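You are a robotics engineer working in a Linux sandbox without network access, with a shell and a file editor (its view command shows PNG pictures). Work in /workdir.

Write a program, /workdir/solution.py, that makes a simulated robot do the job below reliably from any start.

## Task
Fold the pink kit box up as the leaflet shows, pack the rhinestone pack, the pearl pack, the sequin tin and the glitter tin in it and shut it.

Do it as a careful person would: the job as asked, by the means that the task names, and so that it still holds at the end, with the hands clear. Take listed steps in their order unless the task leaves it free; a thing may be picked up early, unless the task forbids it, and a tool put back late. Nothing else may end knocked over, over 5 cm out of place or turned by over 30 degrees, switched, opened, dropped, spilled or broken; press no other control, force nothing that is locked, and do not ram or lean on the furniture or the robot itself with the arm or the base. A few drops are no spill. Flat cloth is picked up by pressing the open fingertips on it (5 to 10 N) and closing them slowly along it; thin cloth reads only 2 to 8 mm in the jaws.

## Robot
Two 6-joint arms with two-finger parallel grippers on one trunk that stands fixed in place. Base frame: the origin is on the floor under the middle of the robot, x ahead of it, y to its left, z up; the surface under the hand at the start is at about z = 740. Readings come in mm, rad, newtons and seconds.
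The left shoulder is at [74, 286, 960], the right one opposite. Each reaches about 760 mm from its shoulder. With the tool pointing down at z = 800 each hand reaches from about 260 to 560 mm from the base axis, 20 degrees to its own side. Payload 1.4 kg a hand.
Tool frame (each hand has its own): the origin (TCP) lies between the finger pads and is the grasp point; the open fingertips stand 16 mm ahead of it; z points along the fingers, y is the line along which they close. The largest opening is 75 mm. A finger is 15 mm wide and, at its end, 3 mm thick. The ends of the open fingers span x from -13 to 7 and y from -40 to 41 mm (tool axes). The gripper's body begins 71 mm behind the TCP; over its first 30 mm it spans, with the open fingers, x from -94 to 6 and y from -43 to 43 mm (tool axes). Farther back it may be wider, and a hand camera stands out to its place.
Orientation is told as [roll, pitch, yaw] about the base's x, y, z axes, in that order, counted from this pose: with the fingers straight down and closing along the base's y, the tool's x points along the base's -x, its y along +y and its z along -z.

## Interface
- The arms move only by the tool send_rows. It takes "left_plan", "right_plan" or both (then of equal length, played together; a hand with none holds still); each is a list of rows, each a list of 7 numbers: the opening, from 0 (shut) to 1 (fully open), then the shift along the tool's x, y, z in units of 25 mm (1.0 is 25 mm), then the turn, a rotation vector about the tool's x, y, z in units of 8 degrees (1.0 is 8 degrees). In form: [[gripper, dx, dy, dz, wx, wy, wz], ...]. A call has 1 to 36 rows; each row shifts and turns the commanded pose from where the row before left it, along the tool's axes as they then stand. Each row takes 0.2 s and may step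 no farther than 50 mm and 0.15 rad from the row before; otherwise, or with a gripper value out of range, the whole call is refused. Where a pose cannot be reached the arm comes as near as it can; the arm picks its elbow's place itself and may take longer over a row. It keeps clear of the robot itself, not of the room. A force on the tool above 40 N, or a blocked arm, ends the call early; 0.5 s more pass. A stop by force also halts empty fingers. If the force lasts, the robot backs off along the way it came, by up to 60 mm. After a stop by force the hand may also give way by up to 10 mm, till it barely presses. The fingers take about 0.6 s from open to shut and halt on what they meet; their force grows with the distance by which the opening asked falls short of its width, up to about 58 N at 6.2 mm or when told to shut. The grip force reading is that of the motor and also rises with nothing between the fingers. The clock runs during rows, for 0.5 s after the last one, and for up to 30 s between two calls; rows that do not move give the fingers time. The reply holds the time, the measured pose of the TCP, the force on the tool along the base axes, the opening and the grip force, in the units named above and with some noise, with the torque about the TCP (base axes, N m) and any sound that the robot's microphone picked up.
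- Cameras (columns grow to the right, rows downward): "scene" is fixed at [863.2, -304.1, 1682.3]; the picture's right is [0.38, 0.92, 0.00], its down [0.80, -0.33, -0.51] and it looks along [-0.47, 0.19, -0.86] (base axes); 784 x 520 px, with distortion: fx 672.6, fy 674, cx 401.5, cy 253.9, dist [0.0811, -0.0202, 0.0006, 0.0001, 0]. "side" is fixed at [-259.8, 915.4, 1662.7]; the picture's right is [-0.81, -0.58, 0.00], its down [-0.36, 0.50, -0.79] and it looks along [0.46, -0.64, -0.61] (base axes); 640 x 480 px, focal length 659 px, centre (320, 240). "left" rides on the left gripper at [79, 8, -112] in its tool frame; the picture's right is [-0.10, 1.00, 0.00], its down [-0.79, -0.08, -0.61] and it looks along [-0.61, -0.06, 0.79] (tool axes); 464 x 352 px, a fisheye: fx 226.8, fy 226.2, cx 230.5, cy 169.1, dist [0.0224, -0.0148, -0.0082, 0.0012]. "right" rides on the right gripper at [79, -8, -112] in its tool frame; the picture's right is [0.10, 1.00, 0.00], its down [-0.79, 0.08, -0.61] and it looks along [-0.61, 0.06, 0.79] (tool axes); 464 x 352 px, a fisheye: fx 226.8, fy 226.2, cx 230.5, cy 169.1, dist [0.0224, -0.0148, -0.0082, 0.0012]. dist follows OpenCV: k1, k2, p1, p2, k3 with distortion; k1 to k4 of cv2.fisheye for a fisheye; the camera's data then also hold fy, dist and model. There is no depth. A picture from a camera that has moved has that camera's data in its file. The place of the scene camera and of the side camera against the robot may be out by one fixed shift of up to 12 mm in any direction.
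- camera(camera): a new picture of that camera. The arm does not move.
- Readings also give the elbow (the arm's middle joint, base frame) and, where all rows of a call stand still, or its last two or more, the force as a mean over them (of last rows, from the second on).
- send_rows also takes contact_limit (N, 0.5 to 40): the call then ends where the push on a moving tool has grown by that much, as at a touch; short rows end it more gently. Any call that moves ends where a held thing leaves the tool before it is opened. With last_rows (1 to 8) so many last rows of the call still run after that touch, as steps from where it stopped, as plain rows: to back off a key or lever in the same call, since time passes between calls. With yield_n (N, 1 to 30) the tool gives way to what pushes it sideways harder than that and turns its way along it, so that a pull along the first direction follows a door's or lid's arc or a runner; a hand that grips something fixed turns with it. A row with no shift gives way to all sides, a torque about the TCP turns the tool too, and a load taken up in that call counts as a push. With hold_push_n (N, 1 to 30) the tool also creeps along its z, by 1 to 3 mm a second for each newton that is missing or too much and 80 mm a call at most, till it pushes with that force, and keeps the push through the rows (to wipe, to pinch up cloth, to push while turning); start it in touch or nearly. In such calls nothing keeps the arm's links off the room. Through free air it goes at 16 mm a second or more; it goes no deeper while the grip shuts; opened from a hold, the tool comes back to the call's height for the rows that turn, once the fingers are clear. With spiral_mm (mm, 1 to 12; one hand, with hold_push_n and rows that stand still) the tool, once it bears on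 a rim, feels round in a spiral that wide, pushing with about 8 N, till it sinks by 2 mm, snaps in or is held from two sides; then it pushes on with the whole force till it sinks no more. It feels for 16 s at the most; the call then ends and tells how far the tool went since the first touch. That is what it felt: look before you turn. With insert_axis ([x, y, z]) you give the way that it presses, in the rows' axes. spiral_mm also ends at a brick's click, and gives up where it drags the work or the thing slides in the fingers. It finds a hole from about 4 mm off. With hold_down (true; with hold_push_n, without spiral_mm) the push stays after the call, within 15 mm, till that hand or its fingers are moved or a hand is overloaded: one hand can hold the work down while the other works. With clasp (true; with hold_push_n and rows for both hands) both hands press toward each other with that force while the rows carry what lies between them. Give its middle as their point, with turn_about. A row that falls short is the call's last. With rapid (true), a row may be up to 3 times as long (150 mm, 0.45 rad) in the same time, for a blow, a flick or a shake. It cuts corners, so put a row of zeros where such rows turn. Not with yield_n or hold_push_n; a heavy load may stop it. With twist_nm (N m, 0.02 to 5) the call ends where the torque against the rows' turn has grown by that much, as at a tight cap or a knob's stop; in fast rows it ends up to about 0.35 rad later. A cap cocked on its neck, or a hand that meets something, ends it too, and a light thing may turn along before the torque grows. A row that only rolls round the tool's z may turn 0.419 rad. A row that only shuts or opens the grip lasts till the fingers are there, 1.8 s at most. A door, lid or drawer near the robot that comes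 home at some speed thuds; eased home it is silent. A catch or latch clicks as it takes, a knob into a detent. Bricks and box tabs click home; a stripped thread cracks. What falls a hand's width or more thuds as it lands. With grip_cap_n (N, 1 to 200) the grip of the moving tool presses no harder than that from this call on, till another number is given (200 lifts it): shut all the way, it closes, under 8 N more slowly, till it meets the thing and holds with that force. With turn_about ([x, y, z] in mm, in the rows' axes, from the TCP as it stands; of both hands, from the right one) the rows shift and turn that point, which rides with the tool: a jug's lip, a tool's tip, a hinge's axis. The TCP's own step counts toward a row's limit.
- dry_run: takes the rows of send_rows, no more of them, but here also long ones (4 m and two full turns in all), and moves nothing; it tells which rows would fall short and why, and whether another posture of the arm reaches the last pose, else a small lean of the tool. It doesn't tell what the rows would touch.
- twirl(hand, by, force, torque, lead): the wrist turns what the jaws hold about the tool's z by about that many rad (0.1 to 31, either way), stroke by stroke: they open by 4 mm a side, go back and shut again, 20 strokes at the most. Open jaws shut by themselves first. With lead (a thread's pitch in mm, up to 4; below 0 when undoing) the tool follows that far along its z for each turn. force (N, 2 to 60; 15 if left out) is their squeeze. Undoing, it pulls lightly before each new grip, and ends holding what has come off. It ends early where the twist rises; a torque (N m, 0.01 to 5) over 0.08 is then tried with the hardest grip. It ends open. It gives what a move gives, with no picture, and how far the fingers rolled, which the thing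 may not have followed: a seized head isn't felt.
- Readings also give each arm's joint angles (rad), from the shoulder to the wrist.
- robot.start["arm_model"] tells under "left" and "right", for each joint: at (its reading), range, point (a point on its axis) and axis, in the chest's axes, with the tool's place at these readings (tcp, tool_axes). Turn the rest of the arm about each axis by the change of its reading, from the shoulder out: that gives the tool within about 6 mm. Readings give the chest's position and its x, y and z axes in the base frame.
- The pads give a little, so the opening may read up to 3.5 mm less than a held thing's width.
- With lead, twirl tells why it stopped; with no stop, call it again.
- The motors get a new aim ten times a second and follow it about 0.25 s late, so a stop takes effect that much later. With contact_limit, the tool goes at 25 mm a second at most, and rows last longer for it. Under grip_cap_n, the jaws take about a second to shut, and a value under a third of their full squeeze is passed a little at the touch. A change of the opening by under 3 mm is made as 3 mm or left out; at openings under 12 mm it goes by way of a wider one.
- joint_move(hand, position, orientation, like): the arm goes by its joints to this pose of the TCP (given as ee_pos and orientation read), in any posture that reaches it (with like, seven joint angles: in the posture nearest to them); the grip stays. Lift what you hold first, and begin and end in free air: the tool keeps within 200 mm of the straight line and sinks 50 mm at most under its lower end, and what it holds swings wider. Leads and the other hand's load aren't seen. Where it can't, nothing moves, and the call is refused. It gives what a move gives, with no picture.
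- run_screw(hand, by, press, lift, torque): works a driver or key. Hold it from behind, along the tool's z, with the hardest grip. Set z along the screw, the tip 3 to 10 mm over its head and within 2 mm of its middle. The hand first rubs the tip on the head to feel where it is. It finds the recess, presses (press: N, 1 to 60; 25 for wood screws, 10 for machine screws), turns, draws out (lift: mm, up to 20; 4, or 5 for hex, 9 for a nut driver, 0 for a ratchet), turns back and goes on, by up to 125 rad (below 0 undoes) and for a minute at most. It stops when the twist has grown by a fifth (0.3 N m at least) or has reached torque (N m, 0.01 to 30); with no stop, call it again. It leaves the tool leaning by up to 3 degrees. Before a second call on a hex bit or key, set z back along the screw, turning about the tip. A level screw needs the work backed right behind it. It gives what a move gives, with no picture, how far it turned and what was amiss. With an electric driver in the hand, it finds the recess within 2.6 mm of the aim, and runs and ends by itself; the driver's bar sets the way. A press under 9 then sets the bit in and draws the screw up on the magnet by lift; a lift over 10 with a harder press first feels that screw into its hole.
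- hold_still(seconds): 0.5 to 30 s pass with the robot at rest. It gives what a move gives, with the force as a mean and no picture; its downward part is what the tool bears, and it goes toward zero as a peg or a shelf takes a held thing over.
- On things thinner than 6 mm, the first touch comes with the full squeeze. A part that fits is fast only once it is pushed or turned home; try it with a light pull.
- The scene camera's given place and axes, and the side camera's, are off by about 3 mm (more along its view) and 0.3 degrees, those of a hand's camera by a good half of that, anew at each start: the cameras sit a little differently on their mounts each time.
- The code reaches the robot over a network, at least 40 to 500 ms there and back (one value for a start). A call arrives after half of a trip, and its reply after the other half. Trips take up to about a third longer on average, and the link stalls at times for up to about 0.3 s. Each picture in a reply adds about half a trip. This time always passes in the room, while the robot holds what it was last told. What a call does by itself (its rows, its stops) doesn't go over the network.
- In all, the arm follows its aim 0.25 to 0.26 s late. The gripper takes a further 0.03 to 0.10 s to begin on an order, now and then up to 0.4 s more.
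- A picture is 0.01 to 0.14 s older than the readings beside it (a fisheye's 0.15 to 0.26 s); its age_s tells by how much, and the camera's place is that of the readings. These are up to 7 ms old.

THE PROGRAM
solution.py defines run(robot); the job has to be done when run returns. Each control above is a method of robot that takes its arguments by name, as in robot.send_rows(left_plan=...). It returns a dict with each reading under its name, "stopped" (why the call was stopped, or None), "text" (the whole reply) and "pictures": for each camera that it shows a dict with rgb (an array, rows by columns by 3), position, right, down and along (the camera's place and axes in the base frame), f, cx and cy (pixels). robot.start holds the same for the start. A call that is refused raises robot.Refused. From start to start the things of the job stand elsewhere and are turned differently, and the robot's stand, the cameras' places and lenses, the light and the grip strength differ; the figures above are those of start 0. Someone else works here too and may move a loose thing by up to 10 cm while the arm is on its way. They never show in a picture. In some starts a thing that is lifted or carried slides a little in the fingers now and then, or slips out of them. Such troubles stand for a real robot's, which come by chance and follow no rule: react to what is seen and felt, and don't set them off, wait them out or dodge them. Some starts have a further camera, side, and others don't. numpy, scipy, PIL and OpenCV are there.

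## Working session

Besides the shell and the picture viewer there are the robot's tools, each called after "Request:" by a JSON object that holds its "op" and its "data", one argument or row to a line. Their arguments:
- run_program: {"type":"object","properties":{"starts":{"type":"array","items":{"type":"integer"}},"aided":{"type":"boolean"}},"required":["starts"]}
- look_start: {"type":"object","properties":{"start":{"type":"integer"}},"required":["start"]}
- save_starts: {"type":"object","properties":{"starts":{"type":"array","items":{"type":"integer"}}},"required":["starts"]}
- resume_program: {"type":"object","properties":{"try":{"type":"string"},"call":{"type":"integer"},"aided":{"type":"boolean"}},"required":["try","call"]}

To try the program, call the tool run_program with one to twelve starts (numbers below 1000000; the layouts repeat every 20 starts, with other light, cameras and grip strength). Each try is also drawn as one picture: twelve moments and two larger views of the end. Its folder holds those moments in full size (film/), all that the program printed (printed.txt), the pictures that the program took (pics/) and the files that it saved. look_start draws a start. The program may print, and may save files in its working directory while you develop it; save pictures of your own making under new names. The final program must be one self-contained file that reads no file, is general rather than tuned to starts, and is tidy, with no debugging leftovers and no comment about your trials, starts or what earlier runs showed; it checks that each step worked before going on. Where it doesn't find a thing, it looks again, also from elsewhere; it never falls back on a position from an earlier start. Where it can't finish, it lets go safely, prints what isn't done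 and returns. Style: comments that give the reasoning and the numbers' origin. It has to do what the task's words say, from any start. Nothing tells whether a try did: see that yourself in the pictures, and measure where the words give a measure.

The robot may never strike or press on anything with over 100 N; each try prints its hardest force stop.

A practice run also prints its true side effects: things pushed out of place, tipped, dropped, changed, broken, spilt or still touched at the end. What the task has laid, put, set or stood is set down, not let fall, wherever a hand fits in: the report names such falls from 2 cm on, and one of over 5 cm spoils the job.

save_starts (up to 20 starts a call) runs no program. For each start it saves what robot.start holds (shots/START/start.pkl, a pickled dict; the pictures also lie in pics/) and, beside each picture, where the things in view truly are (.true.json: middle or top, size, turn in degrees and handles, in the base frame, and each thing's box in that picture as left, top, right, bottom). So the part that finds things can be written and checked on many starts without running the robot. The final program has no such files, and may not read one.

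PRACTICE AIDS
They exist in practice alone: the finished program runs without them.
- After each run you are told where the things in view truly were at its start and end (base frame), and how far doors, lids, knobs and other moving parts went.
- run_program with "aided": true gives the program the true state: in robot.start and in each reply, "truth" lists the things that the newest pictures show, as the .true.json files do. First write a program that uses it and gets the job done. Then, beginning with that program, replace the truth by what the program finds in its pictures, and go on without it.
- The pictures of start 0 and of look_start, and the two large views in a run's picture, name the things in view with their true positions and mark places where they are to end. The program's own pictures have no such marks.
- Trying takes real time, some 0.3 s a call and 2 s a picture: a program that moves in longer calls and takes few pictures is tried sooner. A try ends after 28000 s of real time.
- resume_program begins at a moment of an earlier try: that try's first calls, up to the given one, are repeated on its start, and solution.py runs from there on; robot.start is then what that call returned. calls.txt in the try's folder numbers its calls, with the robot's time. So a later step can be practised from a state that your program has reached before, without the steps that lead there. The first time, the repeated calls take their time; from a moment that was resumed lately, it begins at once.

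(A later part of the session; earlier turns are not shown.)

```bash
cd /workdir && ls && wc -l src/*
```

```text
__pycache__
a1.py
a10.py
a11.py
a2.py
a3.py
a4.py
a5.py
a6.py
a7.py
a8.py
a9.py
arm.py
arm_old.py
b1.py
b2.py
b3.py
b4.py
b5.py
box.py
cal19.pkl
caldata.pkl
cam.py
camc.py
dev.py
dev0.py
dev2.py
dev3.py
dev4.py
devw.py
e1.py
e10.py
e11.py
e12.py
e13.py
e14.py
e15.py
e16.py
e17.py
e18.py
e19.py
e2.py
e20.py
e21.py
e3.py
e4.py
e5.py
e6.py
e7.py
e8.py
e9.py
ea.py
ed.py
final.py
flat.py
geo.py
head.py
jl.py
kin.py
lib.py
lib0.py
lk.py
log.txt
lv.py
mk.sh
mock.py
mock2.py
mock3.py
mock_all.txt
p1.py
p2.py
p3.py
pics
pn.py
ps.py
pv.py
q1.py
q2.py
q3.py
q4.py
rf.py
rl.py
ro.py
runs
rw.py
see.py
sh.py
shots
solution.py
src
src_059
start0
t1.py
t2.py
t3.py
t4.py
t5.py
tab.py
tr.py
v
vt.py
x1.py
x2.py
x3.py
x4.py
    19 src/00_head.py
   137 src/01_geo.py
   253 src/02_arm.py
    47 src/03_cam.py
    73 src/04_box.py
   207 src/05_see.py
   135 src/06_find.py
   256 src/07_rig.py
    79 src/08_start.py
   106 src/09_drag.py
   200 src/10_flaps.py
   301 src/11_front.py
   130 src/12_pack.py
   166 src/13_shut.py
  2109 total
```

```bash
cd /workdir && cat src/00_head* src/01_geo* src/02_arm*
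```

```text
"""Folds the pink kit box, packs the two packs and the two tins in it and shuts it.

The program keeps a model of the box (its place and the angle of every crease) and fits it to the
pictures after every step. The flat blank also serves as the target on which the cameras and both
arms are calibrated. Folded card springs back, so flaps are bent well past their place and held
there; only the lid's flap is left springy, since its push on the front wall keeps the lid shut.
Lengths are in mm, forces in N, and angles in degrees unless they belong to joints.
"""
import collections
import contextlib
import functools
import itertools
import math

import cv2
import numpy as np
from scipy.optimize import least_squares
from scipy.spatial.transform import Rotation

# ---------------------------------------------------------------- geometry

X, Y, Z = np.eye(3)
DOWN = np.diag([-1.0, 1.0, -1.0])  # the tool's axes at orientation [0, 0, 0]


class Failed(Exception):
    """A step cannot be done, or did not work."""


class Stopped(Failed):
    """The robot ended a move early."""


class Slipped(Stopped):
    """The robot ended a move because what was between the fingers has left them."""


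def unit(v):
    v = np.asarray(v, float)
    return v / np.linalg.norm(v, axis=-1, keepdims=True)


def expm(w):
    return Rotation.from_rotvec(w).as_matrix()


def rotvec(R):
    return Rotation.from_matrix(R).as_rotvec()


def spin(axis, angle):
    """Rotation(s) about the x, y or z axis (0, 1, 2), in rad."""
    angle = np.asarray(angle, float)
    R = np.zeros(angle.shape + (3, 3))
    i, j = (axis + 1) % 3, (axis + 2) % 3
    R[..., axis, axis] = 1
    R[..., i, i] = R[..., j, j] = np.cos(angle)
    R[..., j, i] = np.sin(angle)
    R[..., i, j] = -R[..., j, i]
    return R


def rot(axis, degrees):
    return expm(np.multiply.outer(np.radians(degrees), unit(axis)))


def pose(R, p):
    R, p = np.asarray(R, float), np.asarray(p, float)
    T = np.zeros(np.broadcast_shapes(R.shape[:-2], p.shape[:-1]) + (4, 4))
    T[..., :3, :3], T[..., :3, 3], T[..., 3, 3] = R, p, 1
    return T


def shift(p):
    return pose(np.eye(3), p)


def twist(x):
    return pose(expm(x[3:]), x[:3])


def inv(T):
    R = np.swapaxes(T[..., :3, :3], -1, -2)
    return pose(R, -(R @ T[..., :3, 3:])[..., 0])


def app(T, p):
    """Point(s) p moved by the pose(s) T."""
    p = np.asarray(p, float)
    if p.ndim == 1:
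        return T[..., :3, :3] @ p + T[..., :3, 3]
    return p @ np.swapaxes(T[..., :3, :3], -1, -2) + T[..., None, :3, 3]


def square(M):
    """The rotation nearest to a matrix of rounded axes."""
    U, _, V = np.linalg.svd(M)
    return U @ V


def between(A, B, t):
    """Pose(s) at the fraction(s) t of the straight way from A to B."""
    turn = np.multiply.outer(t, rotvec(A[:3, :3].T @ B[:3, :3]))
    return pose(A[:3, :3] @ expm(turn), A[:3, 3] + np.multiply.outer(t, B[:3, 3] - A[:3, 3]))


def gap(A, B):
    """Distance (mm) and angle (rad) between two poses."""
    return np.linalg.norm(A[:3, 3] - B[:3, 3]), np.linalg.norm(rotvec(A[:3, :3].T @ B[:3, :3]))


def heading(v):
    return math.degrees(math.atan2(v[1], v[0]))


def wrap(degrees):
    return (degrees + 180) % 360 - 180


def polar(radius, degrees):
    return radius * np.array([math.cos(math.radians(degrees)), math.sin(math.radians(degrees))])


def grid(*axes):
    """All combinations of these values, one flat array for each axis."""
    return [g.ravel() for g in np.meshgrid(*axes, indexing="ij")]


def lean(x_heading, toward=0, by=0):
    """Tool axes: x points to x_heading, then the fingers are leaned so that they point toward that heading."""
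    x_heading, toward, by = np.radians(np.broadcast_arrays(x_heading, toward, by))
    return spin(2, toward) @ spin(1, -by) @ spin(2, x_heading - toward + math.pi) @ DOWN


def hinged(F, degrees):
    """The motion that folds about the crease F by this angle."""
    return F @ pose(spin(1, -math.radians(degrees)), np.zeros(3)) @ inv(F)


def rolled(T, v, degrees):
    """The motion that tips a box about the line across it at this v, on the underside of its card."""
    line = T @ shift([0, v, -1.5])
    return line @ pose(rot(X, degrees), np.zeros(3)) @ inv(line)


def short(value, wanted):
    return np.maximum(wanted - value, 0)


def apart(middles, radii, other_middles, other_radii):
    """The least distance between two sets of balls."""
    squares = ((middles ** 2).sum(-1)[..., :, None] + (other_middles ** 2).sum(-1)[..., None, :]
               - 2 * middles @ np.swapaxes(other_middles, -1, -2))
    return (np.sqrt(np.maximum(squares, 0)) - radii[:, None] - other_radii).min((-1, -2))


# ---------------------------------------------------------------- the arms

JOINTS = [0, 1, 3, 4, 5, 6]  # the third of the seven readings is a dummy
AXES = (2, 1, 1, 1, 0, 2)  # yaw, three pitches, swing, roll
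STIFFNESS = np.array([80, 80, 80, 10, 10, 10])  # N m per rad of the joints' servos
LAG = np.array([4, 15, 11, 10, 8, 7]) / 1000  # rad by which friction holds each joint back
TIP = np.array([-2.5, 0, 16])  # the middle of the fingertips' ends, in tool axes

# The readings come from the motors, so the true hand lies elsewhere. What explains that, with the
# spread expected of each part: joint zeros, joint scales, sag (rad per m of lever), backlash,
# the place of the arm's foot and that of the tool.
ERROR_SPREAD = np.r_[[0.03, 0.03, 0.03, 0.07, 0.05, 0.05], [0.008] * 6, [0.01, 0.02, 0.02, 0.08, 0.08, 0.08],
                     [0.0015] * 6, [25.0] * 3, [0.012] * 3, [1.5] * 3, [0.006] * 3]
ERROR_MEAN = np.r_[[0, 0.01, 0.01, 0.04, 0, 0], [0] * 12, [-0.0027, -0.001, -0.001, -0.0015, -0.0005, -0.0005],
                   [20, 0, 0], [0] * 9]

# Balls that cover an arm: link (upper arm, forearm, two wrist links), place on the link, radius.
ARM_BALLS = np.array([
    [1, 130, 0, 0, 35], [1, 200, 0, 0, 35], [1, 264, 0, 0, 45], [2, 40, 0, 40, 40], [2, 90, 0, 38, 32],
    [2, 140, 0, 22, 35], [2, 195, 0, 12, 32], [2, 255, 0, -2, 49], [3, 39, 0, -26, 28], [3, 70, 0, -79, 34],
    [3, 19, 0, -79, 31], [4, 0, 0, 0, 33], [4, 0, 0, -32, 32]], float)
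# Balls that cover the hand, in tool axes: place, radius, and how the ball moves with the jaws.
HAND_BALLS = np.array(
    [[-42, 0, -108, 32, 0], [84, 0, -116, 14, 0], [55, 0, -122, 8, 0], [25, 0, -128, 8, 0]]
    + [[x, s * y, z, r, s * jaw] for s in (1, -1) for x, y, z, r, jaw in [
        (-78, 27, -86, 17, 0), (-44, 27, -86, 17, 0), (-10, 27, -86, 17, 0),
        (-6, 14, -58, 14, 1), (-32, 13, -58, 14, 1), (-58, 11, -60, 13, 1), (-84, 9, -62, 11, 1),
        (-4, 9, -34, 10, 1), (-22, 8, -32, 10, 1), (-40, 7, -40, 9, 1),
        (0, 5, -14, 6, 1), (-12, 5, -14, 6, 1), (-24, 5, -17, 6, 1), (1, 3, 0, 4, 1), (-13, 3, -1, 4, 1)]], float)


class Arm:
    """One arm: its kinematics, its errors as far as they are known, and what it was last told."""

    def __init__(self, start, hand):
        self.hand, self.side = hand, 1 if hand == "left" else -1
        self.take_model(start["arm_model"][hand], pose(square(np.array(start["chest axes"]).T), start["chest position"]))
        self.set_errors(np.zeros(len(ERROR_MEAN)))
        self.grip = 75.0
        self.touch = TIP  # where on the tool it pushes
        self.way = np.zeros(6)  # the way each joint last turned
        self.shots = []
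        self.read(start)
        self.rebase()
        self.mount = inv(self.command) @ Cam(start["pictures"][hand]).T

    def take_model(self, model, chest):
        """Brings the given joints into the form: yaw, three pitches in one plane, swing, roll."""
        points = app(chest, np.array(model["point"])[JOINTS])
        axes = unit(np.array(model["axis"])[JOINTS] @ chest[:3, :3].T)
        tool = chest @ pose(square(np.array(model["tool_axes"]).T), model["tcp"])
        self.q0, self.limits = np.array(model["at"])[JOINTS], np.array(model["range"])[JOINTS]
        out = np.cross(axes[1], Z)
        out *= np.sign(out @ (points[3] - points[0]))
        self.foot = points[0] * [1, 1, 0]
        plane = pose(spin(2, math.atan2(out[1], out[0])), self.foot)
        p, a, tool = app(inv(plane), points), axes @ plane[:3, :3], inv(plane) @ tool
        forward = a[4] * np.sign(a[4] @ (p[4] - p[3]))
        wrist = p[4] + forward * (forward @ (p[5] - p[4]))  # where the last two axes cross
        pitch = [math.atan2(-v[2], v[0]) for v in (p[2] - p[1], p[3] - p[2], forward)]
        hand = spin(1, -pitch[2]) @ tool[:3, :3] @ DOWN
        self.t0 = np.array([math.atan2(out[1], out[0]), pitch[0], pitch[1] - pitch[0], pitch[2] - pitch[1],
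                            math.atan2(-hand[1, 2], hand[2, 2]), math.atan2(-hand[0, 1], hand[0, 0])])
        self.sign = np.sign([a[0, 2], a[1, 1], a[2, 1], a[3, 1], a[4] @ forward, -a[5] @ tool[:3, 2]])
        self.steps = np.array([self.foot, p[1] * [1, 0, 1], X * np.linalg.norm(p[2] - p[1]), X * np.linalg.norm(p[3] - p[2]),
                               spin(1, -pitch[2]) @ (wrist - p[3]) * [1, 0, 1], np.zeros(3)])
        self.tool = np.eye(4)
        self.tool = inv(self.links(self.q0)[5]) @ plane @ tool

    def set_errors(self, e):
        self.errors = e
        self.backlash = e[18:24]
        self.foot_error = shift(self.foot + 900 * Z) @ twist(e[24:30]) @ shift(-self.foot - 900 * Z)
        self.tool_error = twist(e[30:36])

    def read(self, reply):
        self.motors = np.array(reply[self.hand + "_joint angles"])[JOINTS]
        self.width = reply[self.hand + "_width"]
        self.squeeze = reply[self.hand + "_grasp_force"]

    def rebase(self):
        """After a stop the robot takes the measured pose as its command."""
        self.sent = self.q, np.zeros(3), self.width if self.grip else 0.0
        self.command = self.nominal(self.motors)
        self.cancel()

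    def cancel(self):
        """Forgets the rows that were queued but not sent."""
        self.queue = []
        self.q_goal, self.push, self.grip = self.sent

    @property
    def q(self):
        return self.motors + self.backlash * self.way

    @property
    def pose(self):
        return self.fk(self.q)

    @property
    def goal(self):
        return self.fk(self.q_goal)

    def links(self, q):
        t = self.t0 + self.sign * (np.asarray(q) - self.q0)
        frames, T = [], np.eye(4)
        for i, axis in enumerate(AXES):
            T = T @ pose(spin(axis, t[..., i]), self.steps[i])
            frames.append(T)
        return frames

    def nominal(self, q):
        """The tool's pose as the robot reckons it."""
        return self.links(q)[5] @ self.tool

    def levers(self, q):
        """Lever (m) of the hand's weight about each joint."""
        frames = self.links(q)
        weight = app(frames[5] @ self.tool, [-35, 0, -110])
        return self.sign * np.stack([(np.cross(weight - T[..., :3, 3], -Z) * T[..., :3, axis]).sum(-1)
                                     for T, axis in zip(frames, AXES)], -1) / 1000

    def bend(self, q):
        e = self.errors
        return e[:6] + e[6:12] * (q - self.q0) + e[12:18] * self.levers(q)

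    def true_links(self, q):
        return [self.foot_error @ T for T in self.links(q + self.bend(q))]

    def fk(self, q):
        """The tool's true pose."""
        return self.true_links(q)[5] @ self.tool @ self.tool_error

    def ik(self, G):
        """Joint angles for true pose(s), and how far (rad) they stay from the joints' ends."""
        F = inv(self.foot_error) @ G @ inv(self.tool @ self.tool_error)
        w = F[..., :3, 3] - self.foot
        yaw = np.arctan2(w[..., 1], w[..., 0])
        R = spin(2, -yaw) @ F[..., :3, :3]
        pitch = np.arctan2(R[..., 0, 2], R[..., 2, 2])
        swing = np.arcsin(np.clip(-R[..., 1, 2], -1, 1))
        roll = np.arctan2(R[..., 1, 0], R[..., 1, 1])
        offset = spin(1, pitch) @ self.steps[4] + self.steps[1]
        out, down = np.hypot(w[..., 0], w[..., 1]) - offset[..., 0], offset[..., 2] - w[..., 2]
        l1, l2 = self.steps[2, 0], self.steps[3, 0]
        stretch = (out ** 2 + down ** 2 - l1 ** 2 - l2 ** 2) / (2 * l1 * l2)
        elbow = np.arccos(np.clip(stretch, -1, 1))
        shoulder = np.arctan2(down, out) - np.arctan2(l2 * np.sin(elbow), l1 + l2 * np.cos(elbow))
        t = np.stack([yaw, shoulder, elbow, pitch - shoulder - elbow, swing, roll], -1)
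        true = self.q0 + self.sign * (t - self.t0)
        q = true - self.bend(true - self.bend(true))
        spare = np.minimum(q - self.limits[:, 0], self.limits[:, 1] - q).min(-1)
        # A straight elbow counts as an end, and so does a wrist that is truly bent back by 79 degrees: it may jam there.
        return q, np.min([spare, 3 * (0.97 - stretch), 2.6 * (1.38 - true[..., 3])], 0)

    def balls(self, q, width, nominal=False):
        """Middles and radii of the balls that cover arm and hand."""
        frames = self.links(q) if nominal else self.true_links(q)
        arm = [app(frames[int(b[0])], b[1:4])[..., None, :] for b in ARM_BALLS]
        hand = HAND_BALLS[:, :3] + np.outer(HAND_BALLS[:, 4] * width / 2, Y)
        return np.concatenate(arm + [app(frames[5] @ self.tool, hand)], -2), np.r_[ARM_BALLS[:, 4], HAND_BALLS[:, 3]]

    def line(self, A, B, step):
        """Joint angles, one set a row, along the straight line between two poses."""
        distance, angle = gap(A, B)
        n = max(1, math.ceil(distance / step - 0.05), math.ceil(angle / min(0.1, step / 100)))
        q, spare = self.ik(between(A, B, np.arange(1, n + 1) / n))
        if spare.min() < min(0.035, self.ik(A)[1] - 0.01):
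            raise Failed(f"the {self.hand} arm does not reach {B[:3, 3].round()}")
        return list(q)

    def swing(self, q0, q1, step=40):
        """Joint angles, one set a row, straight in the joints."""
        distance, angle = gap(self.fk(q0), self.fk(q1))
        n = max(1, math.ceil(1.2 * distance / step), math.ceil(angle / 0.09), math.ceil(np.abs(q1 - q0).max() / 0.1))
        return list(np.linspace(q0, q1, n + 1)[1:])

    def add(self, path, push=None, grip=None):
        """Queues these joint angles. The push (N) and the opening (mm) change evenly on the way."""
        start = np.r_[self.push, self.grip]
        self.push = self.push if push is None else np.asarray(push, float)
        self.grip = self.grip if grip is None else grip
        for q, rest in zip(path, np.linspace(start, np.r_[self.push, self.grip], len(path) + 1)[1:]):
            self.queue.append((q, rest[:3], rest[3]))
        self.q_goal = self.queue[-1][0]
        return self

    def to(self, G=None, step=30, push=None, grip=None, rows=1):
        """Queues a straight move, in rows that change the push by 3 N at most."""
        A = self.goal
        G = A if G is None else G
        rows = max(rows, 0 if push is None else math.ceil(np.linalg.norm(push - self.push) / 3))
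        path = self.line(A, G, step)
        if len(path) < rows:
            path = list(self.ik(between(A, G, np.arange(1, rows + 1) / rows))[0])
        return self.add(path, push, grip)

    def toward(self, G, step, **more):
        """Queues as much of a straight move as is in reach, which will do for drawing back."""
        for share in (1, 0.8, 0.6, 0.4, 0.2, 0):
            with contextlib.suppress(Failed):
                return self.to(between(self.goal, G, share), step, **more)

    def give(self, q, push):
        """How far the soft joints are bent by pushing with this force at the fingertip."""
        frames = self.true_links(q)
        tip = app(frames[5] @ self.tool, self.touch)
        torques = [(np.cross(tip - T[..., :3, 3], push) * T[..., :3, axis]).sum(-1) for T, axis in zip(frames, AXES)]
        return self.sign * np.stack(torques, -1) / 1000 / STIFFNESS

    def lead(self, q, push):
        """How far the commanded pose has to run ahead of the hand to make this push."""
        return np.linalg.norm((self.nominal(q + self.give(q, push)) - self.nominal(q))[..., :3, 3], axis=-1)

    def lag(self):
        """By how much the fingertips have stayed behind their goal."""
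        return app(self.pose, TIP) - app(self.goal, TIP)

    def rows(self, count):
        """The next rows of the queue. Each joint is told more by what friction, backlash and the push take."""
        rows, steps, self.queue = [], self.queue[:count], self.queue[count:]
        for q, push, grip in steps + steps[-1:] * (count - len(steps)):
            self.way = np.clip(self.way + (q - self.sent[0]) / 0.002, -1, 1)
            self.sent = q, push, grip
            T = self.nominal(np.clip(q + (LAG - self.backlash) * self.way + self.give(q, push),
                                     self.limits[:, 0] + 0.02, self.limits[:, 1] - 0.02))
            distance, angle = gap(self.command, T)
            T = between(self.command, T, min(1, 49 / max(distance, 1e-6), 0.147 / max(angle, 1e-6)))
            step, self.command = inv(self.command) @ T, T
            rows.append([float(v) for v in np.r_[np.clip(grip / 75, 0, 1), step[:3, 3] / 25,
                                                 np.degrees(rotvec(step[:3, :3])) / 8]])
        return rows

    def calibrate(self):
        """Fits the errors to the shots: tool poses seen by the hand camera, each with its weight matrix."""
        motors, ways, seen, weights = (np.array(x) for x in zip(*self.shots))
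        unseen, at_start = inv(seen), self.nominal(self.q0)[:3, 3]

        def misfit(x):
            self.set_errors(ERROR_MEAN + x * ERROR_SPREAD)
            T = self.fk(np.vstack([motors + self.backlash * ways, self.q0]))
            D = unseen @ T[:-1]
            e = weights @ np.concatenate([D[:, :3, 3], rotvec(D[:, :3, :3])], 1)[..., None]
            # In the start posture the fingertips are only some millimetres from their reading.
            return np.r_[e.ravel(), (T[-1, :3, 3] - at_start) / 7, x]

        fit = least_squares(misfit, (self.errors - ERROR_MEAN) / ERROR_SPREAD, loss="soft_l1", f_scale=2.5)
        left_over = np.linalg.norm(misfit(fit.x)[:6 * len(seen)].reshape(-1, 6), axis=1)
        if len(seen) > 4 and left_over.max() > 15:  # that picture was misread
            del self.shots[left_over.argmax()]
            self.calibrate()
```

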